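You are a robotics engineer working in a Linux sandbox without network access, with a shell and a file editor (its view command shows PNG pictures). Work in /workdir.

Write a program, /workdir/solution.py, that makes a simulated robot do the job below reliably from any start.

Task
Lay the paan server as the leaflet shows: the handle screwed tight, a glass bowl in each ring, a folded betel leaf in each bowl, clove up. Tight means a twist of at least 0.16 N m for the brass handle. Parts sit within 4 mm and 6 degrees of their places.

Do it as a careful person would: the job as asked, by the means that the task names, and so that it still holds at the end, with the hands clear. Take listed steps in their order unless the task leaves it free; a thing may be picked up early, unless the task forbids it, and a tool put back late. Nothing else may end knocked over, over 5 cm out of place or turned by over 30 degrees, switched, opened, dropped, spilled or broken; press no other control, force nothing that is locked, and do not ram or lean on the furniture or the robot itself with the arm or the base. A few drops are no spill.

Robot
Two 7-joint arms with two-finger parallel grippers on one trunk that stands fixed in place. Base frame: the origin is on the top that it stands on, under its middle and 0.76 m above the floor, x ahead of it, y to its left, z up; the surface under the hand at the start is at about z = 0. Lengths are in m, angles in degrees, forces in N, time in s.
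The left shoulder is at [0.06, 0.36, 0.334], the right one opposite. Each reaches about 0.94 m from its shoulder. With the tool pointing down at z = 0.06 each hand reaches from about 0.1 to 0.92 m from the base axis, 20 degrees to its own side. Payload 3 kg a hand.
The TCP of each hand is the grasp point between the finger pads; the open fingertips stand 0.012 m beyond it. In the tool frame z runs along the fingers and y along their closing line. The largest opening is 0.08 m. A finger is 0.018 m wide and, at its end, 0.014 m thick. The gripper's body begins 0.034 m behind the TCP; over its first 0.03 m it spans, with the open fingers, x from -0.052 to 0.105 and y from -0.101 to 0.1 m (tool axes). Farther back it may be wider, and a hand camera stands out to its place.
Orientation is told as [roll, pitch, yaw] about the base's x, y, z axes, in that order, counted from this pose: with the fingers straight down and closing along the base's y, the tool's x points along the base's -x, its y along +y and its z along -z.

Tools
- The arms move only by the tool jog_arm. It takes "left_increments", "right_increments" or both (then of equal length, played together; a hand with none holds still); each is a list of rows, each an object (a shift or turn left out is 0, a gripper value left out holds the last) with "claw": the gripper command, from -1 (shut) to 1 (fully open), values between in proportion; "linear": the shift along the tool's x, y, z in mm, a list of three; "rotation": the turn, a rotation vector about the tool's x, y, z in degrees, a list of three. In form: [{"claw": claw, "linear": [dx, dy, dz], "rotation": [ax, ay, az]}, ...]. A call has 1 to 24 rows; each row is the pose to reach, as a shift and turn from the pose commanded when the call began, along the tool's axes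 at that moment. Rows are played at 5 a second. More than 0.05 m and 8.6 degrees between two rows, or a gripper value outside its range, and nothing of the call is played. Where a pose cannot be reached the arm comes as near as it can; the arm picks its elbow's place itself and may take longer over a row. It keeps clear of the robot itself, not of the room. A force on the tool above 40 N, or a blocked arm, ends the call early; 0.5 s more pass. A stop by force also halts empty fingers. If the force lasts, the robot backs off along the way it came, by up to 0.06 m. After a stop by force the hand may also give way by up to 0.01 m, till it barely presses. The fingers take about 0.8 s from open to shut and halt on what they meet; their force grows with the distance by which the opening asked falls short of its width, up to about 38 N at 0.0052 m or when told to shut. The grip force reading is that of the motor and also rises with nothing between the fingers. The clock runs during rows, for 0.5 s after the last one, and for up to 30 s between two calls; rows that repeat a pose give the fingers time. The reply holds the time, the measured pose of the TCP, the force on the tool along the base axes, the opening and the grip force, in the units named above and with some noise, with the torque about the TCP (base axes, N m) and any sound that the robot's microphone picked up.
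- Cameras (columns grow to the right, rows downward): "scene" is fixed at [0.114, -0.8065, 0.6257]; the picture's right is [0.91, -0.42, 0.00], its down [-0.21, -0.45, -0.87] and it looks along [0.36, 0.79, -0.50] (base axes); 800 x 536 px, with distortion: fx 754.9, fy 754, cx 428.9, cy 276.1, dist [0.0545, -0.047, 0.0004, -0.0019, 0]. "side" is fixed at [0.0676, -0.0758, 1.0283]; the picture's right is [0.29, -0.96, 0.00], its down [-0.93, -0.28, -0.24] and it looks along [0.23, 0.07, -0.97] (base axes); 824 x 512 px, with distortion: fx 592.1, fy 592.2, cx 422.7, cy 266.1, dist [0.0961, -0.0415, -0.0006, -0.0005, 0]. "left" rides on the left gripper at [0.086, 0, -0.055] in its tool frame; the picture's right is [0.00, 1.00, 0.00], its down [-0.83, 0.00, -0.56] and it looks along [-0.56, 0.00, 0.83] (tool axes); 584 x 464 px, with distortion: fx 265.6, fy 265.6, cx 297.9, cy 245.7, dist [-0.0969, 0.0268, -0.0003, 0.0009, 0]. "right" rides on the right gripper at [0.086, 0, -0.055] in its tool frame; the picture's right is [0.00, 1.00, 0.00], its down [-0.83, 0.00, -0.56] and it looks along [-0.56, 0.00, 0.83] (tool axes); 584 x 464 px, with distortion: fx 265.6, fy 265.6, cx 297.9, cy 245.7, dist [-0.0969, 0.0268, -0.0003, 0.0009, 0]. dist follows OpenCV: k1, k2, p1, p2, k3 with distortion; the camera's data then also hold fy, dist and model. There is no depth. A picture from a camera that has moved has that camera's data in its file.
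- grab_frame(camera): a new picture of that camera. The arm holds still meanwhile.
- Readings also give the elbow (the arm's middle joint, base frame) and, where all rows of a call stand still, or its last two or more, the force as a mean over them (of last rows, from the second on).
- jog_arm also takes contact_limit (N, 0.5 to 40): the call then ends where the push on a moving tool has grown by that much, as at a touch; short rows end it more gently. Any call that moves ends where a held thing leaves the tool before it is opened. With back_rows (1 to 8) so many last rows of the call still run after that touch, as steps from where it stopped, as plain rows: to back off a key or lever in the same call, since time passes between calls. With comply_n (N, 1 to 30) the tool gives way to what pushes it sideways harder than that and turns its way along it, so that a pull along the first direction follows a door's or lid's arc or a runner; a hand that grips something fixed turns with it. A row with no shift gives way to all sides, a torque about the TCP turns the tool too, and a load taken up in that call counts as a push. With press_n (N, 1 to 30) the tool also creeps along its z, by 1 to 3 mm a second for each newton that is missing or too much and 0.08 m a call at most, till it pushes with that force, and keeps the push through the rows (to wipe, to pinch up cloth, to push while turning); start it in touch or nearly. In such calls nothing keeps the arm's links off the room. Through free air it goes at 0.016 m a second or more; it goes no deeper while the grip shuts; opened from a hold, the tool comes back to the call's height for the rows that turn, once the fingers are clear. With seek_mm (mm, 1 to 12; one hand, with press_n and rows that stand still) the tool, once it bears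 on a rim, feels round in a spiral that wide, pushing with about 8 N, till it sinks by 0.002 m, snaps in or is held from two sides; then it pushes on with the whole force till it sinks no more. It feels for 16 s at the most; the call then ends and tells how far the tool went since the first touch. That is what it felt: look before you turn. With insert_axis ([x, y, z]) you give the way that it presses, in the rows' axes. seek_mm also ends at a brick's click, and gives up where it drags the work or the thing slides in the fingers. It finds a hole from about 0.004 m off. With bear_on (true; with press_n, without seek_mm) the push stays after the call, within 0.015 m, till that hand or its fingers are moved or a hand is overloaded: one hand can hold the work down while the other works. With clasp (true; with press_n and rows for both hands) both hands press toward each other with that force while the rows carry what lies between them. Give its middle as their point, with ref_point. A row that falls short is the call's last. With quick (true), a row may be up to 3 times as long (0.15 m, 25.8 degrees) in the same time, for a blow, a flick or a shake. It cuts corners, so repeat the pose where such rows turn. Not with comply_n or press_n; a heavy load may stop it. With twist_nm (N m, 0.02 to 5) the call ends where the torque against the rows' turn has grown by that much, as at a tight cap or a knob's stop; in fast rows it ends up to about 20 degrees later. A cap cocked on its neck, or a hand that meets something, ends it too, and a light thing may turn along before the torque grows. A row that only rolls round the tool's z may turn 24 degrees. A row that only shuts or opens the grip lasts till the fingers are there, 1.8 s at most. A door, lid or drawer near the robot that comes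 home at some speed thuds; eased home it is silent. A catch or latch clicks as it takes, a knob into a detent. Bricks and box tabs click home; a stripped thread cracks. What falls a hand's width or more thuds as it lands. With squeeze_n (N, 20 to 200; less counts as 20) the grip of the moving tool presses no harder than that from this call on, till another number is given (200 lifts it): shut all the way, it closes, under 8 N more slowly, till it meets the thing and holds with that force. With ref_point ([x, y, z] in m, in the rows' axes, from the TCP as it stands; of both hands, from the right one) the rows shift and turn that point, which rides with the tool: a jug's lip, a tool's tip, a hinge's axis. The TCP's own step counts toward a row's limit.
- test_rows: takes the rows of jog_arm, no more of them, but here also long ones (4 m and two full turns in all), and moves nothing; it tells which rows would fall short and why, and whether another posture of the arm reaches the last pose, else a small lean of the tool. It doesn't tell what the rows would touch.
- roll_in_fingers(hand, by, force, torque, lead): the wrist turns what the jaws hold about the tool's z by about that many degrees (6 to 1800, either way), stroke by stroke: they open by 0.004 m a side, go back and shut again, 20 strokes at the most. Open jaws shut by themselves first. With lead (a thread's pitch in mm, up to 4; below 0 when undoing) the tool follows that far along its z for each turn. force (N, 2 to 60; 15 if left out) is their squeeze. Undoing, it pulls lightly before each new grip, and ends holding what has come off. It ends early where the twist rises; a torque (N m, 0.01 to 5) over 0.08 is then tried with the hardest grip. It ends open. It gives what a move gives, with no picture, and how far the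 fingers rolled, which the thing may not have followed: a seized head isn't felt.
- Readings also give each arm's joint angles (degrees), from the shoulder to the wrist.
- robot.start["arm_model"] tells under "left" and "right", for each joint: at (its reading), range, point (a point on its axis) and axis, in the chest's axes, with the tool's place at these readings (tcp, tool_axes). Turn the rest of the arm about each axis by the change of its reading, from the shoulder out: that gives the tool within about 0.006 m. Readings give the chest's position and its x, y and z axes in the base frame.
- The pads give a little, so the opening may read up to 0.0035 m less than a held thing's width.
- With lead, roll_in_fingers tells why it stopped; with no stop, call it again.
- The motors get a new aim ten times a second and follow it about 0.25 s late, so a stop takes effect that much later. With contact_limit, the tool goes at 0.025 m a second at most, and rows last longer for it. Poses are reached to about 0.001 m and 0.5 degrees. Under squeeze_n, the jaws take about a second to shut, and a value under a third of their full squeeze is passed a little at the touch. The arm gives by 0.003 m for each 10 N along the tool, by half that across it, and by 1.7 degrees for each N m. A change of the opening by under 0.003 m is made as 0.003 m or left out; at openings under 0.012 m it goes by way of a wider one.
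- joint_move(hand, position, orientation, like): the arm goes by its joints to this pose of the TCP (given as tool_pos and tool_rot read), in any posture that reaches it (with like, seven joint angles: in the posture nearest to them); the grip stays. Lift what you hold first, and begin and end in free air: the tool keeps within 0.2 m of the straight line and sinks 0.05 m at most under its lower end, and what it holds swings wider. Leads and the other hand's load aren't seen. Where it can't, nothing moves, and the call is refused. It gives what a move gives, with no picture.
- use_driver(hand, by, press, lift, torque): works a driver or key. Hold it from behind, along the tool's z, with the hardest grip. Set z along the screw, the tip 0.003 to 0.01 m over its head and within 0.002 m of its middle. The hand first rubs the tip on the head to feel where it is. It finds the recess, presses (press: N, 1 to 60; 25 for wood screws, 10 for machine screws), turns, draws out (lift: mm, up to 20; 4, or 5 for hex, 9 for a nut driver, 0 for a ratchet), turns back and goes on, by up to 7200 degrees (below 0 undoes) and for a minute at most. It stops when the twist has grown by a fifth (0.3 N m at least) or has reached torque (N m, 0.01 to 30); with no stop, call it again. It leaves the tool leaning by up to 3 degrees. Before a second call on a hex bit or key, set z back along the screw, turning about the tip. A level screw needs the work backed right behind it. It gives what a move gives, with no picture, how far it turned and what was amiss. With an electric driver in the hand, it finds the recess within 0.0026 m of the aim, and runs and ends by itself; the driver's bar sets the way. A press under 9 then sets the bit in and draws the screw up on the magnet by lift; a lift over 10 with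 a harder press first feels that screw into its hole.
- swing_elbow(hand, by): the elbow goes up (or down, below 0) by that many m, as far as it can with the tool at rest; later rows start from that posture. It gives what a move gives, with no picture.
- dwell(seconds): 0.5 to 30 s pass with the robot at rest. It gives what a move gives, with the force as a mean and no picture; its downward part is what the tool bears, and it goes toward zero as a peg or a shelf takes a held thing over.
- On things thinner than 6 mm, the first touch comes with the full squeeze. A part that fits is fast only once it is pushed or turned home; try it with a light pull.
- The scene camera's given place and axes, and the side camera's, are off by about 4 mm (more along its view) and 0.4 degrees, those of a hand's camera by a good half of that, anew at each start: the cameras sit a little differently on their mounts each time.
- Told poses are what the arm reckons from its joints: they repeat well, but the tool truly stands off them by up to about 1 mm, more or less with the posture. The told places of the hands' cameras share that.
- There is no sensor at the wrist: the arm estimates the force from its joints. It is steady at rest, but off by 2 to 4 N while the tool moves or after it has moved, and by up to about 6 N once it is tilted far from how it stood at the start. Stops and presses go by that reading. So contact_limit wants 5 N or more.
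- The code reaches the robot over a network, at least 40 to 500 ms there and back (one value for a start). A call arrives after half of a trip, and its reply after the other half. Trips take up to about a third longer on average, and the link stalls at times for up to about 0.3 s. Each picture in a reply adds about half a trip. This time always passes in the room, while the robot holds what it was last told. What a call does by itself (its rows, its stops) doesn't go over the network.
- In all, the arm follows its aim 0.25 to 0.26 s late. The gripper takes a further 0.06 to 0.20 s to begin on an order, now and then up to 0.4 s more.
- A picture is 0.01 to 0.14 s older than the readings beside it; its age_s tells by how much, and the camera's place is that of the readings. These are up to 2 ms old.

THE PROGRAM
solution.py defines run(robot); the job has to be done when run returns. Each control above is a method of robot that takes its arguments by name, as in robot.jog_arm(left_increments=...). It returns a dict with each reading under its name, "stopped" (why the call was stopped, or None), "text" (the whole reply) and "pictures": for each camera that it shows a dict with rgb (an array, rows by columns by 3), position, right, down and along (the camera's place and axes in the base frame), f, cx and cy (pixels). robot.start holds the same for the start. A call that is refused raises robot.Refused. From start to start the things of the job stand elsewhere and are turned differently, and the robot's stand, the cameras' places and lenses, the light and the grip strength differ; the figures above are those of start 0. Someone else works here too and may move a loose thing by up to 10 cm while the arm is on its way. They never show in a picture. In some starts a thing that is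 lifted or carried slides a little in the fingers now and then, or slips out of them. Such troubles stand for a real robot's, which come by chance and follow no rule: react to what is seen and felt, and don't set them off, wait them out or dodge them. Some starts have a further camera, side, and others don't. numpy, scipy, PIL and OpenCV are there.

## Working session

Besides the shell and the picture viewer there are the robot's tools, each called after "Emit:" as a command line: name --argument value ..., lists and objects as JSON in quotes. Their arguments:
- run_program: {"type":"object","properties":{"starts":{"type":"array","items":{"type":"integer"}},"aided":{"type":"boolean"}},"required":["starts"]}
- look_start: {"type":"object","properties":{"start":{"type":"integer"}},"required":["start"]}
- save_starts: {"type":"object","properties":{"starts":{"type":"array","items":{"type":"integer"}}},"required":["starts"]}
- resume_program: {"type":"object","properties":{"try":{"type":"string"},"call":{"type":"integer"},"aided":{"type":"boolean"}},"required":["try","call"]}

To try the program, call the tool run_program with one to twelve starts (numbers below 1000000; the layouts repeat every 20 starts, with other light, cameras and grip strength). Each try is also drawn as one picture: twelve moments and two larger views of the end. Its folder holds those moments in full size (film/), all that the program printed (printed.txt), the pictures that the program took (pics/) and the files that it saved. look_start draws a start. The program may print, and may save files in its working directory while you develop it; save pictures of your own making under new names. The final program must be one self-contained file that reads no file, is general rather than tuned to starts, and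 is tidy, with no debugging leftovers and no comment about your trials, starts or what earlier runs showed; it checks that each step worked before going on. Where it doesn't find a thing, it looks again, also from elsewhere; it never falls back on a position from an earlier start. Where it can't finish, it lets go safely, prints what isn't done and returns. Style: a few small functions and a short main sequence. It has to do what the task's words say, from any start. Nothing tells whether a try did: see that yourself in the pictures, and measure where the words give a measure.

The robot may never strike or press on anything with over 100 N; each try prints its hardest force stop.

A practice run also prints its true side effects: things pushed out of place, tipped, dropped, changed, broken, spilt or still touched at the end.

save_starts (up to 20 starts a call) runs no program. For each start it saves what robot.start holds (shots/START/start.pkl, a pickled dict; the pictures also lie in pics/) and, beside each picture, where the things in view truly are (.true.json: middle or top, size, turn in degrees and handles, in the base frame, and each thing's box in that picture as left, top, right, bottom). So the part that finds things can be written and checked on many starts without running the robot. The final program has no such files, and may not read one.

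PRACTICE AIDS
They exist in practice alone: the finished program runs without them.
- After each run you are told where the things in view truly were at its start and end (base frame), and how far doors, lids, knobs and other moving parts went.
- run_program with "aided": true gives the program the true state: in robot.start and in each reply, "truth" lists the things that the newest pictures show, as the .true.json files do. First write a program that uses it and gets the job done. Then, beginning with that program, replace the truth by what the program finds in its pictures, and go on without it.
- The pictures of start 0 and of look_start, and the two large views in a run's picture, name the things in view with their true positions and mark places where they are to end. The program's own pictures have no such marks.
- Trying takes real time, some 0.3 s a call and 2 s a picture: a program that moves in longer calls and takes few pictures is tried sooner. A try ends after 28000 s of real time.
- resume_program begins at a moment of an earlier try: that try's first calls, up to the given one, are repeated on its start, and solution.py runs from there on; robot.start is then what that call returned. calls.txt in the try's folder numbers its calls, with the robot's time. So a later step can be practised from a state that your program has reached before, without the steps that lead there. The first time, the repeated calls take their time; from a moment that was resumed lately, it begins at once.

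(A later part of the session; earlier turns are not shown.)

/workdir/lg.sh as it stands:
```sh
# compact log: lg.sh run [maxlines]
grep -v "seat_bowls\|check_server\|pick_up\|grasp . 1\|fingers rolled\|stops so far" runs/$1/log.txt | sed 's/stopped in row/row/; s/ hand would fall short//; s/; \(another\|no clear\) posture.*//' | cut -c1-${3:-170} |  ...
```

```bash
cd /workdir; sh lg.sh 016_start30 300 150 | awk '/stop 294/{f=1} f' | grep -v "clove.*True\|grasp" | head -28; echo ==26; sh lg.sh 016_start26 300 150 | awk '/lay_leaf|Setback/{f=1} f' | grep -v "clove.*True\|grasp" | uniq -w 14 -c | head -44 | cut -c5-
```

```text
   stop 294 row 1 (right hand): the held thing left rows 1 from [0.1962, -0.0743, 0.0254] [1.4, 2.5, 1.1] to [0.1963, -0.0745, 0.0255] [1.8, 2.3, 0.6]
 grip 294 r 0.038 -> 0.0367 4.3 [ 0.1963 -0.0745  0.0255] [1.3, 16.2, 47.2] [1.8, 2.3, 0.6]
 fit 297 held r 1 m0.95 leaf [202 -71  31] t17.8 err [ 1.1  3.6 -7.9] T1 y2.0
 fit 300 held r 1 m0.86 leaf [272 209  86] t0.7 err [-0.1  2.1 -8.5] T17 y0.6
 grip 303 r 0.043 -> 0.0424 0.1 [0.2706 0.2127 0.0705] [-2.0, 33.9, 56.9] [1.0, 1.6, 1.0]
 fit 312 lay_leaf r 2 m1.00 leaf [308 -18   8] t2.6 err [-0.3  0.1  0.4] T0 y-0.0
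   stop 319 row 1 (right hand): the held thing left rows 1 from [0.3043, -0.0193, 0.0247] [0.0, 2.1, 1.0] to [0.3041, -0.0194, 0.0246] [0.2, 1.9, 1.7]
 grip 319 r 0.038 -> 0.0367 2.6 [ 0.3041 -0.0194  0.0246] [0.4, 11.6, 117.1] [0.2, 1.9, 1.7]
 fit 322 held r 1 m0.83 leaf [307 -19  37] t1.8 err [-1.8  0.2 -0.6] T0 y-1.9
 fit 325 held r 1 m0.77 leaf [367 155  86] t0.4 err [-1.   1.5 -1.2] T2 y-1.4
 grip 328 r 0.043 -> 0.0426 0.1 [0.3648 0.1576 0.0606] [-0.4, 13.6, 62.0] [2.0, 0.7, 1.0]
 fit 337 lay_leaf r 2 m0.98 leaf [191  -3   7] t35.1 err [-0.2  0.7  0.8] T34 y-0.5
 grip 344 r 0.038 -> 0.0382 2.3 [0.1844 0.0036 0.0203] [7.5, 3.0, -169.5] [1.4, 1.5, 0.8]
 fit 347 held r 1 m0.86 leaf [191  -3  34] t34.7 err [-1.6 -0.  -0.7] T34 y1.9
 fit 349 held r 1 m0.54 leaf [272 101  86] t1.7 err [-2.   2.5 -0.4] T0 y1.8
   stop 351 row 10 (right hand): the held thing lef rows 10 from [0.2763, 0.0975, 0.1046] [0.6, 1.9, 0.0] to [0.2757, 0.0961, 0.0665] [0.3, 1.4, 1.1] 
 grip 353 r 0.043 -> 0.0432 0.0 [0.2751 0.0972 0.0664] [-9.2, -27.6, 118.6] [0.6, 1.5, 1.2]
Setback: a bowl shows no leaf with its clove up
 survey 381 6.4s stand 0.557 cups 3 [('h', 304, 155, 19, 0), ('l', 369, 153, 23, 2), ('l', 272, 97, 22, 5), ('b', 365, 156, 16, 0), ('b', 271, 208, 16
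Setback: a leaf is not in sight
 survey 397 6.4s stand 0.555 cups 3 [('h', 305, 154, 20, 0), ('l', 368, 153, 22, 1), ('l', 271, 98, 21, 2), ('l', 258, 199, 26, 38), ('b', 366, 156, 1
 grip 418 r 0.0048 -> 0.0047 2.4 [0.3659 0.1528 0.0525] [0.1, -2.3, 41.5] [0.6, 2.5, 1.7]
 grip 421 r 0.012 -> 0.0117 0.0 [0.3668 0.1562 0.0536] [0.0, -0.2, 40.1] [0.1, 1.8, 1.8]
Setback: a bowl shows no leaf with its clove up
 survey 450 6.6s stand 0.554 cups 3 [('h', 304, 154, 20, 0), ('l', 271, 97, 22, 2), ('l', 368, 156, 22, 2), ('l', 258, 199, 27, 36), ('b', 365, 156, 1
Setback: a bowl shows no leaf with its clove up
 survey 487 7.5s stand 0.555 cups 3 [('h', 304, 154, 19, 0), ('l', 368, 156, 22, 2), ('l', 271, 98, 21, 4), ('b', 365, 156, 16, 0), ('b', 271, 208, 16
Setback: a leaf is not in sight
==26
  1  fit 124 lay_leaf l 1 m0.95 leaf [ 153 -241   13] t39.0 err [1.3 3.7 6.3] T32 y2.4
  1    test: left: row 1, 2, 3, 4 (row 1: the arm would meet the other arm; short by 0.056 m and 13.0 degrees
  1 Setback: neither hand can get the leaf to its place
  1  survey 135 6.8s stand 0.498 cups 3 [('h', 294, 4, 20, 0), ('l', 346, -212, 10, 3), ('l', 270, -201, 10, 3), ('l', 151, -246, 7, 36), ('b', 263, -51, 
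  4    test: left: row 9 (row 9: the arm would meet the other arm; short by 0.007 m and 1.0 degrees
  1  fit 152 lay_leaf l 1 m0.97 leaf [ 152 -243   11] t38.3 err [0.4 2.8 4.7] T32 y4.1
  1    test: left: row 1, 2, 3, 4, 5 (row 1: the arm would meet the other arm; short by 0.058 m and 12.0 degrees
  1 Setback: neither hand can get the leaf to its place
  1  survey 165 7.4s stand 0.498 cups 4 [('h', 294, 3, 20, 0), ('l', 346, -212, 11, 5), ('l', 270, -201, 10, 2), ('l', 151, -245, 8, 35), ('b', 356, 4, 16
  1  fit 182 lay_leaf l 2 m0.98 leaf [ 270 -202    9] t2.8 err [ 0.  -0.4  1.6] T0 y0.1
  1    stop 189 row 1 (left hand): the held thing left  rows 1 from [0.2664, -0.2027, 0.0264] [0.5, 0.5, 0.1] to [0.266, -0.2028, 0.0265] [0.4, 0.0, -0.7]
  1  grip 189 l 0.038 -> 0.0382 0.4 [ 0.266  -0.2028  0.0265] [0.6, 13.8, 116.3] [0.4, 0.0, -0.7]
  1  fit 192 held l 1 m0.48 leaf [ 268 -209   25] t5.6 err [-0.7 -6.3 16.9] T0 y1.3
  1  fit 195 held l 1 m0.00 leaf [260  57  87] t0.4 err [ -6.9 257.6  79.5] T0 y-55.0
  1 Setback: the leaf is not in the fingers
  1  survey 209 7.6s stand 0.498 cups 3 [('h', 294, 4, 20, 0), ('l', 271, -201, 10, 7), ('l', 348, -212, 10, 4), ('l', 151, -246, 7, 32), ('b', 355, 3, 16
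  1  fit 226 lay_leaf l 2 m0.97 leaf [ 270 -202    8] t5.9 err [-0.6 -1.   0.5] T0 y0.7
  1  grip 233 l 0.038 -> 0.0378 2.2 [ 0.2659 -0.2028  0.0252] [-0.6, 13.8, 116.2] [-0.9, -0.4, 0.9]
  1  grip 235 l 0.045 -> 0.0452 0.0 [ 0.2659 -0.2028  0.0252] [-0.6, 13.8, 116.2] [-0.9, -0.3, 0.5]
  1  grip 236 l 0.0377 -> 0.038 1.4 [ 0.2659 -0.2028  0.0252] [-0.6, 13.8, 116.2] [-0.8, -0.4, 0.8]
  1    stop 238 row 1 (left hand): the held thing left  rows 5 from [0.2659, -0.2028, 0.0252] [-1.0, -0.4, 0.8] to [0.2659, -0.2027, 0.0303] [0.4, 0.3, -1
  1  fit 240 held l 1 m0.89 leaf [ 269 -201   38] t2.8 err [-0.8  1.  -0.3] T0 y-1.3
  1  fit 243 held l 1 m0.94 leaf [260  57  88] t2.5 err [-0.5 -0.2  0. ] T3 y-1.6
  1  grip 246 l 0.043 -> 0.0428 0.0 [0.2599 0.0538 0.0665] [0.2, 13.6, -177.3] [0.1, 0.6, 0.0]
  1  fit 256 lay_leaf l 2 m1.00 leaf [ 347 -213    9] t1.0 err [-0.6 -0.4  1.5] T0 y-0.2
  1    stop 263 row 1 (left hand): the held thing left  rows 1 from [0.3512, -0.2138, 0.0258] [-0.2, -0.1, 1.6] to [0.3512, -0.2138, 0.0259] [-0.3, -0.1, 
  1  grip 263 l 0.038 -> 0.0367 3.0 [ 0.3512 -0.2138  0.0259] [-0.5, -18.1, -118.0] [-0.3, -0.1, 1.9]
  1  fit 266 held l 1 m0.42 leaf [ 346 -213   39] t2.1 err [-0.8 -0.7 -0.1] T0 y0.5
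  1  fit 268 held l 1 m0.50 leaf [354   5  86] t1.4 err [-2.6  0.9 -0.1] T1 y0.6
  1  grip 271 l 0.043 -> 0.0426 0.0 [0.3584 0.0013 0.0664] [-0.3, -18.1, -179.3] [0.0, -0.6, 1.7]
  1    test: left: row 1, 2, 3 (row 1: the arm would meet the other arm; short by 0.026 m and 27.0 degrees
  1  fit 279 lay_leaf l 2 m0.73 leaf [ 152 -244    8] t37.2 err [-0.3  1.4  1.9] T32 y-0.5
  1 Setback: neither hand can get the leaf to its place
  1  survey 290 7.3s stand 0.498 cups 3 [('h', 294, 3, 20, 0), ('l', 356, 2, 23, 1), ('l', 152, -245, 9, 38), ('l', 263, 57, 23, 1), ('b', 356, 3, 16, 0),
  1    test: left: row 1, 2, 3 (row 1: the arm would meet the other arm; short by 0.018 m and 19.0 degrees
  1  fit 305 lay_leaf l 2 m0.54 leaf [ 151 -244    9] t37.2 err [-0.2  1.7  3. ] T32 y1.9
  1 Setback: the leaf is not where it was expected
  1  survey 317 8.3s stand 0.498 cups 3 [('h', 294, 4, 20, 0), ('l', 356, 2, 23, 1), ('l', 151, -246, 7, 34), ('l', 263, 57, 22, 2), ('b', 263, -51, 16, 0
  1    test: left: row 1, 2, 3 (row 1: the arm would meet the other arm; short by 0.019 m and 19.0 degrees
  1  fit 332 lay_leaf l 2 m0.64 leaf [ 151 -244    8] t39.2 err [-0.6  1.5  2. ] T32 y2.0
  1 Setback: the leaf is not where it was expected
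  1  survey 343 8.2s stand 0.498 cups 3 [('h', 294, 4, 20, 0), ('l', 356, 3, 22, 3), ('l', 263, 58, 22, 2), ('l', 151, -245, 7, 35), ('b', 356, 4, 16, 0),
  1    test: left: row 1, 2, 3 (row 1: the arm would meet the other arm; short by 0.015 m and 16.0 degrees
  1  fit 359 lay_leaf l 2 m0.66 leaf [ 150 -244    7] t38.7 err [-1.4  0.9  1.1] T32 y2.5
```

```bash
cd /workdir; sh lg.sh 016_start33 400 150 | awk '/lay_leaf|Setback/{f=1} f' | grep -v "clove.*True\|survey" | uniq -w 14 -c | head -48 | cut -c5-
```

```text
  1  fit 122 lay_leaf l 1 m0.97 leaf [ 139 -240   11] t24.6 err [0.9 2.1 5.7] T24 y1.3
 33    test: left: row 1, 2, 3, 4, 5, 9 (row 1: the arm would meet the other arm; short by 0.018 m and 9.0 degrees
  1 Setback: neither hand can get the leaf to its place
  4    test: left: row 9, 10 (row 9: the arm would meet the other arm; short by 0.038 m and 3.0 degrees
  1  fit 184 lay_leaf l 2 m0.98 leaf [ 137 -243    5] t22.6 err [-0.9 -1.3 -0. ] T24 y1.1
 19    test: left: row 1, 2, 3, 4, 6, 7, 8 (row 1: the arm would meet the other arm; short by 0.053 m and 11.0 degrees
  1 Setback: neither hand can get the leaf to its place
  1  fit 231 lay_leaf l 2 m1.00 leaf [ 324 -192    9] t2.6 err [-1.1 -0.5  1.4] T0 y-0.4
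  1  fit 237 grasp r 3 m0.98 leaf [ 324 -192    9] t2.1 err [-0.9 -0.6  1.4] T0 y-0.2
  1  grip 240 r 0.038 -> 0.0384 2.1 [ 0.3221 -0.1877  0.026 ] [-0.2, 20.3, 58.9] [0.1, -1.1, 2.1]
  1  fit 243 held r 1 m0.86 leaf [ 325 -191   38] t1.7 err [-0.1 -0.3  0.6] T0 y-1.8
  1  fit 246 held r 1 m0.75 leaf [223  60  88] t2.3 err [-0.1 -1.7  1.5] T2 y-1.3
  1  grip 249 r 0.043 -> 0.0432 0.1 [0.2198 0.0617 0.0621] [4.4, 20.6, 63.6] [0.8, -1.3, 2.3]
  1  fit 258 lay_leaf r 2 m0.97 leaf [435 -51   0] t5.0 err [-0.3 -0.9  0.8] T0 y-0.5
  1    test: left: row 7, 8, 9, 10, 11 (row 7: the arm would meet the robot's body; short by 0.025 m and 65.0 degrees
  1    test: right: row 6, 7, 8, 9, 10 (row 6: the arm would meet the robot's body; short by 0.015 m and 41.0 degrees
  1  fit 267 grasp r 3 m0.89 leaf [436 -51   0] t2.4 err [-0.3 -0.7  0.4] T0 y-1.2
  1  grip 270 r 0.038 -> 0.0388 1.9 [ 0.4345 -0.0545  0.0166] [-1.8, -16.5, 4.4] [0.2, -0.1, 0.0]
  1  fit 273 held r 1 m0.81 leaf [437 -50  30] t2.0 err [ 1.   0.2 -0.6] T0 y-1.1
  1  fit 275 held r 1 m0.50 leaf [316   6  88] t2.5 err [0.  1.5 0.2] T2 y-0.8
  1  grip 278 r 0.043 -> 0.0435 0.0 [0.3217 0.0026 0.0709] [-3.4, -18.2, 121.2] [-1.0, 0.7, -0.9]
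  1    test: left: row 9, 10 (row 9: the arm would meet the other arm; short by 0.042 m and 3.0 degrees
  1    call 286 t 547.0 ['left hand out of reach, approached as far as the arm can: row 7 (row 7: the arm would meet the other arm; short by 0.007 m and 1
  1    call 287 t 547.8 ['left hand out of reach, approached as far as the arm can: row 1 (row 1: the arm would meet the other arm; short by 0.008 m and 0
  3    test: left: row 1, 2, 3 (row 1: the arm would meet the other arm; short by 0.028 m and 33.0 degrees
  1  fit 294 lay_leaf l 2 m0.98 leaf [ 137 -243    6] t23.1 err [-0.8 -0.9  0.8] T24 y1.1
 11    test: left: row 1, 2, 3, 4, 5 (row 1: the arm would meet the other arm; short by 0.055 m and 12.0 degrees
  1 Setback: neither hand can get the leaf to its place
  3    test: left: row 9, 10 (row 9: the arm would meet the other arm; short by 0.039 m and 3.0 degrees
  1  fit 331 lay_leaf l 1 m0.97 leaf [ 139 -239   11] t24.7 err [1.5 2.2 5.8] T24 y1.3
 11    test: left: row 1, 2, 3, 4, 5, 6 (row 1: the arm would meet the other arm; short by 0.015 m and 8.0 degrees
  1  fit 346 grasp l 2 m0.80 leaf [ 138 -241    8] t25.5 err [-0.2  0.7  2.5] T24 y0.5
  1    call 347 t 615.6 ["left hand out of reach, approached as far as the arm can: row 2 (row 2: the arm would meet the robot's body; short by 0.003 m an
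  1    call 348 t 616.5 ["left hand out of reach, approached as far as the arm can: row 1 (row 1: the arm would meet the robot's body; short by 0.01 m and
  1    call 349 t 617.3 ["left hand out of reach, approached as far as the arm can: row 1 (row 1: the arm would meet the robot's body; short by 0.003 m an
  1 Setback: the fingers met something beside the leaf
  1    call 350 t 619.6 ['left hand out of reach, approached as far as the arm can: row 8 (row 8: the arm would meet the other arm; short by 0.005 m and 0
  1    call 351 t 620.9 ['left hand out of reach, approached as far as the arm can: row 1 (row 1: the arm would meet the other arm; short by 0.024 m and 0
  1 Setback: the left hand did not get there (out of reach)
  1    call 352 t 621.8 ['left hand out of reach, approached as far as the arm can: row 1 (row 1: the arm would meet the other arm; short by 0.004 m and 0
  1    call 353 t 622.6 ['left hand out of reach, approached as far as the arm can: row 1 (row 1: the arm would meet the other arm; short by 0.024 m and 0
  1 Setback: the left hand did not get there (out of reach)
  1    call 354 t 623.5 ['left hand out of reach, approached as far as the arm can: row 1 (row 1: the arm would meet the other arm; short by 0.004 m and 0
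  1    call 355 t 624.3 ['left hand out of reach, approached as far as the arm can: row 1 (row 1: the arm would meet the other arm; short by 0.024 m and 0
  1 Setback: the left hand did not get there (out of reach)
  1    call 356 t 625.2 ['left hand out of reach, approached as far as the arm can: row 1 (row 1: the arm would meet the other arm; short by 0.004 m and 0
  1    call 357 t 626.0 ['left hand out of reach, approached as far as the arm can: row 1 (row 1: the arm would meet the other arm; short by 0.024 m and 0
  1 Setback: the left hand did not get there (out of reach)
```

```bash
cd /workdir && ls && wc -l src/*.py && cat src/a_geo.py src/a_shape.py
```

```text
__pycache__
build.sh
cal.pkl
cu.py
data.py
ed.py
ex1.py
ex2.py
ex3.py
ex4.py
ex5.py
ex6.py
lg.sh
lib0.py
mont.py
off.py
pics
runs
shots
shp.py
solution.py
src
start0
summ.py
summ.txt
t1.py
t10.py
t11.py
t12.py
t13.py
t14.py
t2.py
t3.py
t4.py
t5.py
t6.py
t7.py
t8.py
t9.py
v
  130 src/a_geo.py
   75 src/a_shape.py
  229 src/b_see.py
   87 src/b_view.py
  148 src/c_arm.py
   47 src/collect.py
  147 src/d_plan.py
   75 src/dev.py
  358 src/e_job.py
    3 src/res.py
   58 src/x1.py
 1357 total
"""Lay the paan server: screw on the handle, seat three bowls, put a leaf in each.

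Lengths are in m and angles in degrees. A pose is a 4 x 4 matrix in the base frame;
a part's own frame has its origin under its middle and z along its upright axis.
"""
import contextlib
import copy
import heapq
import itertools
from collections import namedtuple

import cv2
import numpy as np
from scipy import ndimage, signal
from scipy.optimize import least_squares
from scipy.spatial.transform import Rotation

# Sizes of the things.
BOARD_TOP = 0.008
PLATE_RADIUS, PLATE_TOP = 0.112, 0.016
RING_SPREAD, RING_RADIUS, RING_FOOT, RING_TOP = 0.063, 0.0426, 0.018, 0.0323
THREAD_TOP, HANDLE_SEAT, THREAD_PITCH_MM = 0.024, 0.019, 1.25
HANDLE_LENGTH, KNOB_MIDDLE = 0.125, 0.112
RIM_RADIUS, RIM_HEIGHT, BOWL_SLANT, BOWL_FLOOR = 0.0462, 0.053, 12.5, 0.006
BOWL_INSIDE = np.array([(0.008, 0.0256), (0.0126, 0.0304), (0.017, 0.0332), (0.0267, 0.0371),
                        (0.0356, 0.04), (0.054, 0.0443), (0.056, 0.1)])  # height, radius
CUP_RADIUS, CUP_HEIGHT = 0.035, 0.04
LEAF_WAIST, LEAF_TOP, CLOVE_HEAD = 0.0115, 0.019, 0.0225

# The hand: its axes when it points down, and its camera in the tool frame.
DOWN = np.diag([-1.0, 1.0, -1.0])
SHUT = 0.0015  # no part is thinner
CAMERA_AT = np.array([0.086, 0.0, -0.055])
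CAMERA_ALONG = np.array([-0.563, 0.0, 0.826])


class Setback(Exception):
    """A step did not work; the scene has to be looked at again."""


# ---------------------------------------------------------------- geometry

def turn(yaw=0.0, pitch=0.0, roll=0.0):
    return Rotation.from_euler("xyz", [roll, pitch, yaw], degrees=True).as_matrix()


def frame(place=(0, 0, 0), axes=np.eye(3)):
    pose = np.eye(4)
    pose[:3, :3], pose[:3, 3] = axes, place
    return pose


def tool(place, yaw=0.0, pitch=0.0, roll=0.0):
    return frame(place, turn(yaw, pitch, roll) @ DOWN)


def nudge(values):
    """The small motion given by a shift in mm and a rotation vector."""
    values = np.asarray(values, float)
    return frame(values[:3] / 1000, cv2.Rodrigues(np.radians(values[3:]))[0])


def inverse(pose):
    return np.linalg.inv(pose)


def carried(pose, points):
    return np.asarray(points) @ pose[:3, :3].T + pose[:3, 3]


def raised(pose, by):
    return frame(pose[:3, 3] + [0, 0, by], pose[:3, :3])


def at_least(pose, height):
    return raised(pose, max(0.0, height - pose[2, 3]))


def wrap(angle, period=360):
    return (angle + period / 2) % period - period / 2


def bearing(vector):
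    return np.degrees(np.arctan2(vector[1], vector[0]))


def tilt(pose):
    return np.degrees(np.arccos(np.clip(pose[2, 2], -1, 1)))


def apart(a, b):
    """The level distance between two poses."""
    return np.linalg.norm(a[:2, 3] - b[:2, 3])


def gap(a, b):
    """The distance and the angle between two poses."""
    cosine = (np.trace(a[:3, :3].T @ b[:3, :3]) - 1) / 2
    return np.linalg.norm(a[:3, 3] - b[:3, 3]), np.degrees(np.arccos(np.clip(cosine, -1, 1)))


def close(a, b, distance, angle):
    return bool(np.all(np.array(gap(a, b)) <= [distance, angle]))


def circle(radius, height=0.0, count=24):
    angles = np.arange(count) * 2 * np.pi / count
    return np.c_[radius * np.cos(angles), radius * np.sin(angles), np.full(count, height)]


def block(xs, ys, zs, step=0.012):
    """Points over the faces of a box."""
    sides = [np.linspace(a, b, int(abs(b - a) / step) + 2) for a, b in (xs, ys, zs)]
    points = np.array(list(itertools.product(*sides)))
    ends = np.array([xs, ys, zs]).T
    return points[(np.isclose(points, ends[0]) | np.isclose(points, ends[1])).any(1)]


def ring_seats(server):
    """The three places of the bowls, with x pointing away from the handle."""
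    seat = frame([RING_SPREAD, 0, PLATE_TOP])
    return [server @ frame(axes=turn(yaw)) @ seat for yaw in (0, 120, 240)]


def aimed(point, distance, yaw, pitch):
    """The tool pose whose camera looks at a point from that far away."""
    axes = turn(yaw, pitch) @ DOWN
    return frame(point - axes @ (CAMERA_AT + distance * CAMERA_ALONG), axes)




# ---------------------------------------------------------------- shapes

Shape = namedtuple("Shape", "colour pieces")  # convex pieces, each given by points on it


def lathe(*profile, count=32):
    return np.vstack([circle(radius, height, count) for radius, height in profile])


def pillow(*levels):
    """A stack of rounded triangles, each by its height, its corners' reach and their rounding."""
    ways = circle(1, 0, 36) @ turn(5)
    corners = circle(1, 0, 3)[np.argmax(ways @ circle(1, 0, 3).T, 1)]
    return np.vstack([corners * (reach - rounding) + ways * rounding + [0, 0, height]
                      for height, reach, rounding in levels])


def finger(opening):
    """The corners of a finger's convex pieces, in the tool frame."""
    sections = [(0.012, 0.009, 0, 0.014), (-0.009, 0.010, 0, 0.017), (-0.034, 0.012, 0.002, 0.031)]
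    corners = [[(x, opening / 2 + y, z) for x in (-half, half) for y in (inner, outer)]
               for z, half, inner, outer in sections]
    return [np.array(a + b) for a, b in zip(corners, corners[1:])]


RING = lathe((RING_RADIUS, RING_FOOT - PLATE_TOP), (RING_RADIUS, RING_TOP - PLATE_TOP), count=48)
SERVER = Shape("brass", [carried(seat, RING) for seat in ring_seats(np.eye(4))])
HANDLE = Shape("brass", [
    lathe((0.0116, 0), (0.0117, 0.0165), (0.005, 0.022)),
    lathe((0.005, 0.022), (0.0036, 0.097)),
    lathe((0.0036, 0.097), (0.0135, 0.1022), (0.0136, 0.1215), (0.006, HANDLE_LENGTH))])
BOWL = Shape("shade", [circle(RIM_RADIUS, RIM_HEIGHT, 120)])
LEAF = Shape("green", [pillow((0.0008, 0.016, 0.003), (0.0077, 0.0244, 0.0074), (0.0118, 0.0255, 0.0079),
                              (0.015, 0.0246, 0.007), (0.0196, 0.0154, 0.0055)) @ turn(1.6)])
HAND = np.vstack([block((-0.02, 0.02), (-0.101, 0.101), (-0.11, -0.034)),
                  block((-0.052, 0.106), (-0.016, 0.016), (-0.09, -0.046)),
                  lathe(*[(0.05, -back) for back in np.arange(0.11, 0.28, 0.04)], count=12)])
WRIST = lathe((0.03, -0.055), (0.055, -0.03), (0.062, 0), (0.045, 0.045), count=12)


def finger_points(opening):
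    """Points along the edges of both fingers, in the tool frame."""
    one = np.vstack([np.linspace(piece[:4], piece[4:], 4).reshape(-1, 3) for piece in finger(opening)])
    return np.r_[one, one * [1, -1, 1]]


# How each kind of part is handled.
#   grips: tool poses in the part's frame, each with a cost; turns: yaws that leave it looking the same
#   openings: to go round it, to hold it and to let it go; lift: the hand's height over it for a look
#   play: how far it may move in the fingers, in mm along and degrees about the tool's axes
#   posts: upright cylinders about points of its axis that enclose it (height, radius, half length)
Kind = namedtuple("Kind", "name shape grips turns openings lift play posts")
HANDLES = Kind("handle", HANDLE,
               [(tool([0, 0, KNOB_MIDDLE], 0, pitch), abs(pitch) / 10) for pitch in (0, -20, 20, -50, -65, 50, 65)],
               range(0, 360, 20), (0.05, 0.0, 0.045), 0.025, (2, 0.7, 6, 1, 4, 1),
               [(0.008, 0.012, 0.008), (0.112, 0.014, 0.013)] + [(h / 100, 0.006, 0.006) for h in range(2, 10)])
BOWLS = Kind("bowl", BOWL,
             [(tool([0, -0.0435 * side, 0.043], 0, 0, BOWL_SLANT * side), 0) for side in (1, -1)],
             range(0, 360, 15), (0.03, 0.0, 0.024), 0.035, (0.7, 0.4, 6, 1, 2, 0.7),
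             [(0.008, 0.037, 0.008), (0.035, 0.048, 0.019)])
LEAVES = Kind("leaf", LEAF,
              [(tool([0.004, 0, LEAF_WAIST], yaw, pitch, roll) @ frame([0, 0, -0.0055]),
                abs(pitch) / 12 + abs(roll) / 10 + 0.3 * (pitch < 0))
               for yaw in (90, -90) for pitch in np.outer((1, -1), (13, 18, 26, 34, 42)).flat
               for roll in (0, -10, 10)],
              (0, 120, 240), (0.051, 0.038, 0.043), 0.04, (3, 2, 4, 6, 6, 6), [(0.012, 0.025, 0.012)])
CLOVES = LEAVES._replace(grips=[(tool([0, 0, LEAF_TOP + 0.012], yaw, pitch), abs(pitch) / 5)
                                for yaw in range(0, 120, 10) for pitch in (0, 12, -12)],
                         openings=(0.012, 0.0048, 0.012), lift=0.03)
LEAF_PLACE = frame([0, 0, BOWL_FLOOR], turn(30))  # from a ring's seat, turned as in the leaflet
OVER_ALL = 0.18  # a height at which the empty hand clears the handle
LIFT = 0.03  # how far a part is raised before it is carried
HOVER = 0.047  # the hand's height over a grip for a last look
```

```bash
cd /workdir && cat src/c_arm.py src/d_plan.py
```

```text
# ---------------------------------------------------------------- the arms

class Arm:
    """One arm with its gripper and camera."""

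    def __init__(self, robot, hand):
        self.robot, self.hand = robot, hand
        self.side = 1 if hand == "left" else -1
        self.shoulder = np.add(robot.start["chest position"],
                               robot.start["arm_model"][hand]["point"][0])
        self.rest = tool([0.34, 0.62 * self.side, 0.36], 20 * self.side)
        self.mount, self.calibrated = np.eye(4), False
        self.read(robot.start)

    def read(self, reply):
        roll, pitch, yaw = reply[self.hand + "_tool_rot"]
        self.pose = tool(reply[self.hand + "_tool_pos"], yaw, pitch, roll)
        self.opening = reply[self.hand + "_grip_width"]
        self.squeeze = reply[self.hand + "_grasp_force"]
        self.joints = reply[self.hand + "_joint angles"]

    def call(self, name, **arguments):
        reply = getattr(self.robot, name)(**arguments)
        self.read(reply)
        return reply

    def look(self):
        picture = self.robot.grab_frame(camera=self.hand)["pictures"][self.hand]
        return View(picture, self)

    def polar(self, pose):
        """Bearing, radius and height about the shoulder, and the wrist's turn from mid range."""
        offset = pose[:2, 3] - self.shoulder[:2]
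        twist = wrap(bearing(pose[:, 1]) - 90 - bearing(offset) + 45 * self.side)
        return np.array([bearing(offset), np.linalg.norm(offset), pose[2, 3], twist])

    def strain(self, pose):
        """0 for a pose well within the arm's reach, 1 at its limit."""
        along = pose[:3, 2]
        flange = pose[:3, 3] - 0.207 * along - self.shoulder
        axial = flange @ along
        stretch = np.hypot(np.linalg.norm(flange - axial * along) - 0.088, axial)
        twist = abs(self.polar(pose)[3])
        crowding = (0.28 - np.hypot(flange[0], flange[1] + 2 * self.shoulder[1])) / 0.14
        return max(0.0, (0.29 - stretch) / 0.06, (stretch - 0.63) / 0.07, (twist - 125) / 30, crowding)

    def hull(self, pose):
        """Points over the hand and the wrist, without the fingers."""
        flange = carried(pose, [0, 0, -0.207])
        inward = np.cross(pose[:3, 2], np.cross(self.shoulder - flange, pose[:3, 2]))
        return np.r_[carried(pose, HAND), WRIST + flange + 0.088 * inward / np.linalg.norm(inward)]

    def path(self, poses, step=0.035, angle=7.0):
        """Short steps through the poses, round the shoulder and within the wrist's range."""
        steps = []
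        for a, b in zip(poses, poses[1:]):
            first, change = self.polar(a), self.polar(b) - self.polar(a)
            swing = change[0] + change[3]
            lean = Rotation.from_matrix((turn(swing) @ a[:3, :3]).T @ b[:3, :3]).as_rotvec()
            arc = np.radians(change[0]) * (first[1] + max(change[1], 0))
            count = int(max(np.linalg.norm([arc, change[1], change[2]]) / step,
                            (abs(swing) + np.degrees(np.linalg.norm(lean))) / angle) + 0.999)
            for part in np.arange(1, count + 1) / max(count, 1):
                around, radius, height, _ = first + part * change
                place = turn(around) @ [radius, 0, height] + self.shoulder * [1, 1, 0]
                axes = turn(part * swing) @ a[:3, :3] @ cv2.Rodrigues(part * lean)[0]
                steps.append(frame(place, axes))
        return steps

    def rows(self, poses, opening=None):
        rows = []
        for pose in poses:
            step = inverse(self.pose) @ pose
            rotation = Rotation.from_matrix(step[:3, :3]).as_rotvec(degrees=True)
            rows.append({"linear": (1000 * step[:3, 3]).tolist(), "rotation": rotation.tolist()})
            if opening is not None:
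                rows[-1]["claw"] = float(np.clip(opening / 0.04 - 1, -1, 1))
        return {self.hand + "_increments": rows}

    def reaches(self, *poses):
        steps = self.path([self.pose, *poses], 0.15, 45)
        if len(steps) > 24:
            steps = self.path([self.pose, *poses], 0.4, 100)[:24]
        try:
            return not steps or "short" not in self.robot.test_rows(**self.rows(steps))["text"]
        except self.robot.Refused:
            return False

    def jog(self, steps, opening=None, **options):
        """Play the steps. Gives the reason if the arm did not get to their end.

        A light grip on a soft thing can pass for its loss, so that stop counts only once the fingers have shut.
        """
        for _ in range(12):
            if not steps:
                return None
            stopped = self.call("jog_arm", **self.rows(steps[:24], opening), **options)["stopped"]
            if stopped and "left the tool" in stopped and self.opening > SHUT:
                steps = steps[np.argmin([np.dot(gap(self.pose, step), [1, 0.003]) for step in steps[:24]]):]
            elif stopped or not close(self.pose, steps[:24][-1], 0.012, 5):
                return stopped or "out of reach"
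            else:
                steps = steps[24:]
        return "stopped again and again"

    def move(self, *poses, step=0.035, opening=None, **options):
        """Go through the poses; not to arrive is a setback."""
        stopped = self.jog(self.path([self.pose, *poses], step) or poses[-1:], opening, **options)
        if stopped:
            raise Setback(f"the {self.hand} hand did not get there ({stopped})")
        if not close(self.pose, poses[-1], 0.002, 1):
            self.jog(poses[-1:])

    def feel(self, pose, limit=6.0):
        """Go slowly toward a pose nearby; True if something was touched on the way."""
        return bool(self.jog(self.path([self.pose, pose], 0.004), contact_limit=limit))

    def rise(self, height):
        self.jog(self.path([self.pose, at_least(self.pose, height)], 0.015))

    def grip(self, opening):
        self.call("jog_arm", **{self.hand + "_increments": [{"claw": opening / 0.04 - 1}]})

    def holds(self):
        return self.opening > SHUT and self.squeeze > 0.9

    def take(self, opening):
        """Close the fingers to an opening, and anew a little further while they do not bear."""
        for closer in (0, 0.0003, 0.0006, 0.001):
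            if closer:
                self.grip(opening + 0.007)
            self.grip(opening - closer)
            self.call("dwell", seconds=0.6)
            if self.holds() or not opening:
                return

    def aloft(self):
        """The pose over this one that clears the things under it, far out the leaflet too."""
        return at_least(self.pose, np.interp(self.pose[0, 3], (0.35, 0.5), (OVER_ALL + 0.02, 0.33)))

    def park(self):
        """Rest beside the work, with the elbow upright."""
        if not close(self.pose, self.rest, 0.02, 10):
            self.move(self.aloft(), self.rest, step=0.045)
            if abs(self.joints[2]) > 15:
                with contextlib.suppress(self.robot.Refused):
                    self.call("joint_move", hand=self.hand, position=self.rest[:3, 3].tolist(),
                              orientation=[0, 0, 20 * self.side], like=[-43, -20, 0, 140, 0, 60, -23])


# ---------------------------------------------------------------- the table and the room to move

Plan = namedtuple("Plan", "cost arm pick put grip")


def cheapest(plans):
    return sorted(plans, key=lambda plan: plan.cost)


class Part:
    """A handle, bowl or leaf: where it last lay and, while it is held, the tool's pose on it."""

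    def __init__(self, kind, pose):
        self.kind, self.pose, self.grip, self.first_grip = kind, pose, None, None

    def posts(self, pose):
        return [(*carried(pose, [0, 0, height]), radius, half) for height, radius, half in self.kind.posts]

    def hull(self, pose):
        return np.vstack([lathe((radius, -half), (radius, half), count=16) + (x, y, z)
                          for x, y, z, radius, half in self.posts(pose)])


class Table:
    """What has been seen on the table."""

    def __init__(self, arms):
        self.fixtures = [(0.03, 0, 0, 0.06, 0.12)] + [(*arm.shoulder, 0.08, 0.35) for arm in arms]
        self.server, self.stand, self.parts, self.cups = None, np.inf, [], []

    def read(self, views):
        """Find everything anew in pictures that together show the table from above."""
        self.find_server(views)
        self.stand, middle = find_stand(views, self.server), self.server[:2, 3]
        handles = [found for found in [find_handle(views, middle, 0.45)] if found.match > 0.55]
        leaves = [found for found in find_leaves(views, middle, 0.45)
                  if found.match > 0.7 or apart(found.pose, self.server) < PLATE_RADIUS]
        bowls = [found for foot in (0, BOARD_TOP, PLATE_TOP)
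                 for found in find_rims(views, RIM_RADIUS, foot, RIM_HEIGHT, middle, 0.36)]
        self.parts = []
        for kind, fits in ((HANDLES, handles), (LEAVES, leaves), (BOWLS, bowls)):
            for pose, _ in sorted(fits, key=lambda found: -found.match):
                if pose[0, 3] < self.stand and len(self.all(kind)) < 3 and not self.at(kind, pose):
                    self.parts.append(Part(kind, pose))
        self.cups = [pose for pose, _ in find_rims(views, CUP_RADIUS, 0, CUP_HEIGHT, middle, 0.45)
                     if apart(pose, self.server) > PLATE_RADIUS and not self.at(BOWLS, pose)]

    def find_server(self, views):
        found = find_server(views, (0.33, 0.03), 0.3)
        if found.match < 0.3:
            raise Setback("the server is not in sight")
        self.server = found.pose

    def all(self, kind):
        return [part for part in self.parts if part.kind is kind]

    def at(self, kind, place, within=0.03):
        return next((part for part in self.all(kind) if apart(part.pose, place) < within), None)

    def posts(self, *skip):
        """The things in the way, as upright cylinders: middle, radius and half height."""
        posts = self.fixtures + [(*self.server[:3, 3], PLATE_RADIUS, RING_TOP)]
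        posts += [(*cup[:3, 3], CUP_RADIUS + 0.003, CUP_HEIGHT) for cup in self.cups]
        for part in self.parts:
            if part not in skip:
                posts += part.posts(part.pose)
        return np.array(posts)

    def room(self, points, posts):
        """The least distance of the points from the posts and from the leaning leaflet."""
        offsets = points[:, None] - posts[:, :3]
        beside = np.hypot(offsets[..., 0], offsets[..., 1]) - posts[:, 3]
        over = np.abs(offsets[..., 2]) - posts[:, 4]
        stand = np.maximum(self.stand + 0.25 * points[:, 2] - points[:, 0], points[:, 2] - 0.28)
        return min(np.maximum(beside, over).min(), stand.min())

    def cost(self, arm, poses, opening, posts):
        """How awkward the worst of the poses is for the arm; infinite if one does not fit."""
        strain = max(arm.strain(pose) for pose in poses)
        if strain > 1:
            return np.inf
        hand = np.vstack([arm.hull(pose) for pose in poses])
        fingers = np.vstack([carried(pose, finger_points(opening)) for pose in poses])
        room = min(self.room(np.r_[hand, fingers], posts), hand[:, 2].min() - 0.02, 4 * fingers[:, 2].min())
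        low = max(0.0, BOARD_TOP + 0.002 - fingers[:, 2].min())
        return np.inf if room < 0.001 else 2 * strain ** 2 + 6 * max(0.0, 1 - room / 0.015) ** 2 + 300 * low

    def plans(self, arm, part, place, blocked):
        """The ways for an arm to take a part and set it in a place, leaving out grips that were blocked."""
        kind, plans = part.kind, []

        def ends(pose, grip):
            posts = self.posts(part, self.at(BOWLS, pose))
            for one in (pose @ frame(axes=turn(yaw)) @ grip for yaw in kind.turns):
                cost = self.cost(arm, [one, raised(one, 0.025)], kind.openings[0], posts)
                if cost < np.inf:
                    yield cost, arm.polar(one)[3], one

        for grip, awkward in kind.grips:
            picks = [end for end in ends(part.pose, grip)
                     if not any(close(end[2], pose, 0.006, 8) for pose in blocked)]
            for cost, last, put in ends(place, grip):
                plans += cheapest(Plan(awkward + cost + more + (abs(first - last) + abs(first) / 3) / 250,
                                       arm, pick, put, grip) for more, first, pick in picks)[:1]
        return cheapest(plans)[:20]

    def easiest(self, plans, part):
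        """The plans that have a clear way, easy ones with a low way first."""
        queue = sorted((plan.cost, index, False) for index, plan in enumerate(plans))
        while queue:
            cost, index, routed = heapq.heappop(queue)
            _, arm, pick, put, grip = plans[index]
            goal = raised(put, part.kind.lift)
            if routed:
                yield plans[index]
            elif way := self.route(arm, raised(pick, LIFT), goal, part, grip):
                heapq.heappush(queue, (cost + 30 * (way[0] - goal)[2, 3], index, True))

    def route(self, arm, start, goal, load=None, grip=None):
        """Corners of a clear way to over the goal, or None: a low one with a load, else one above everything."""
        posts, fingers = self.posts(load), finger_points(load.kind.openings[0] if load else 0.08)

        def room(pose):
            held = [load.hull(pose @ inverse(grip))] if load else []
            return self.room(np.vstack([arm.hull(pose), carried(pose, fingers), *held]), posts)

        if close(start, goal, 0.015, 8):
            return [goal]
        lowest = max(start[2, 3], goal[2, 3]) if load else 0.18
        needed = np.clip(min(room(at_least(end, lowest)) for end in (start, goal)) - 0.003, 0.005, 0.015)
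        bends = [[]] + ([[bend] for bend in self.bends(goal, grip)] if load else [])
        for height, bend in itertools.product(lowest + np.arange(0, 0.16, 0.02), bends):
            corners = [at_least(pose, height) for pose in (start, *bend, goal)]
            if all(room(pose) > needed and (not bend or arm.strain(pose) < 0.9)
                   for spacing in (0.07, 0.012) for pose in arm.path(corners, spacing, 400 * spacing)[::-1]):
                return corners
        return None

    def bends(self, goal, grip):
        """Poses from which a load can come round the server's handle to its goal."""
        end = (goal @ inverse(grip))[:3, 3]
        outward = bearing(end - self.server[:3, 3])
        for swing, radius, side, follow in itertools.product((25, 55, 90), (0.095, 0.135), (1, -1), (0, 1)):
            place = self.server[:3, 3] + turn(outward + swing * side) @ [radius, 0, end[2]]
            yield frame(place, turn(swing * side * follow)) @ frame(-end) @ goal
```

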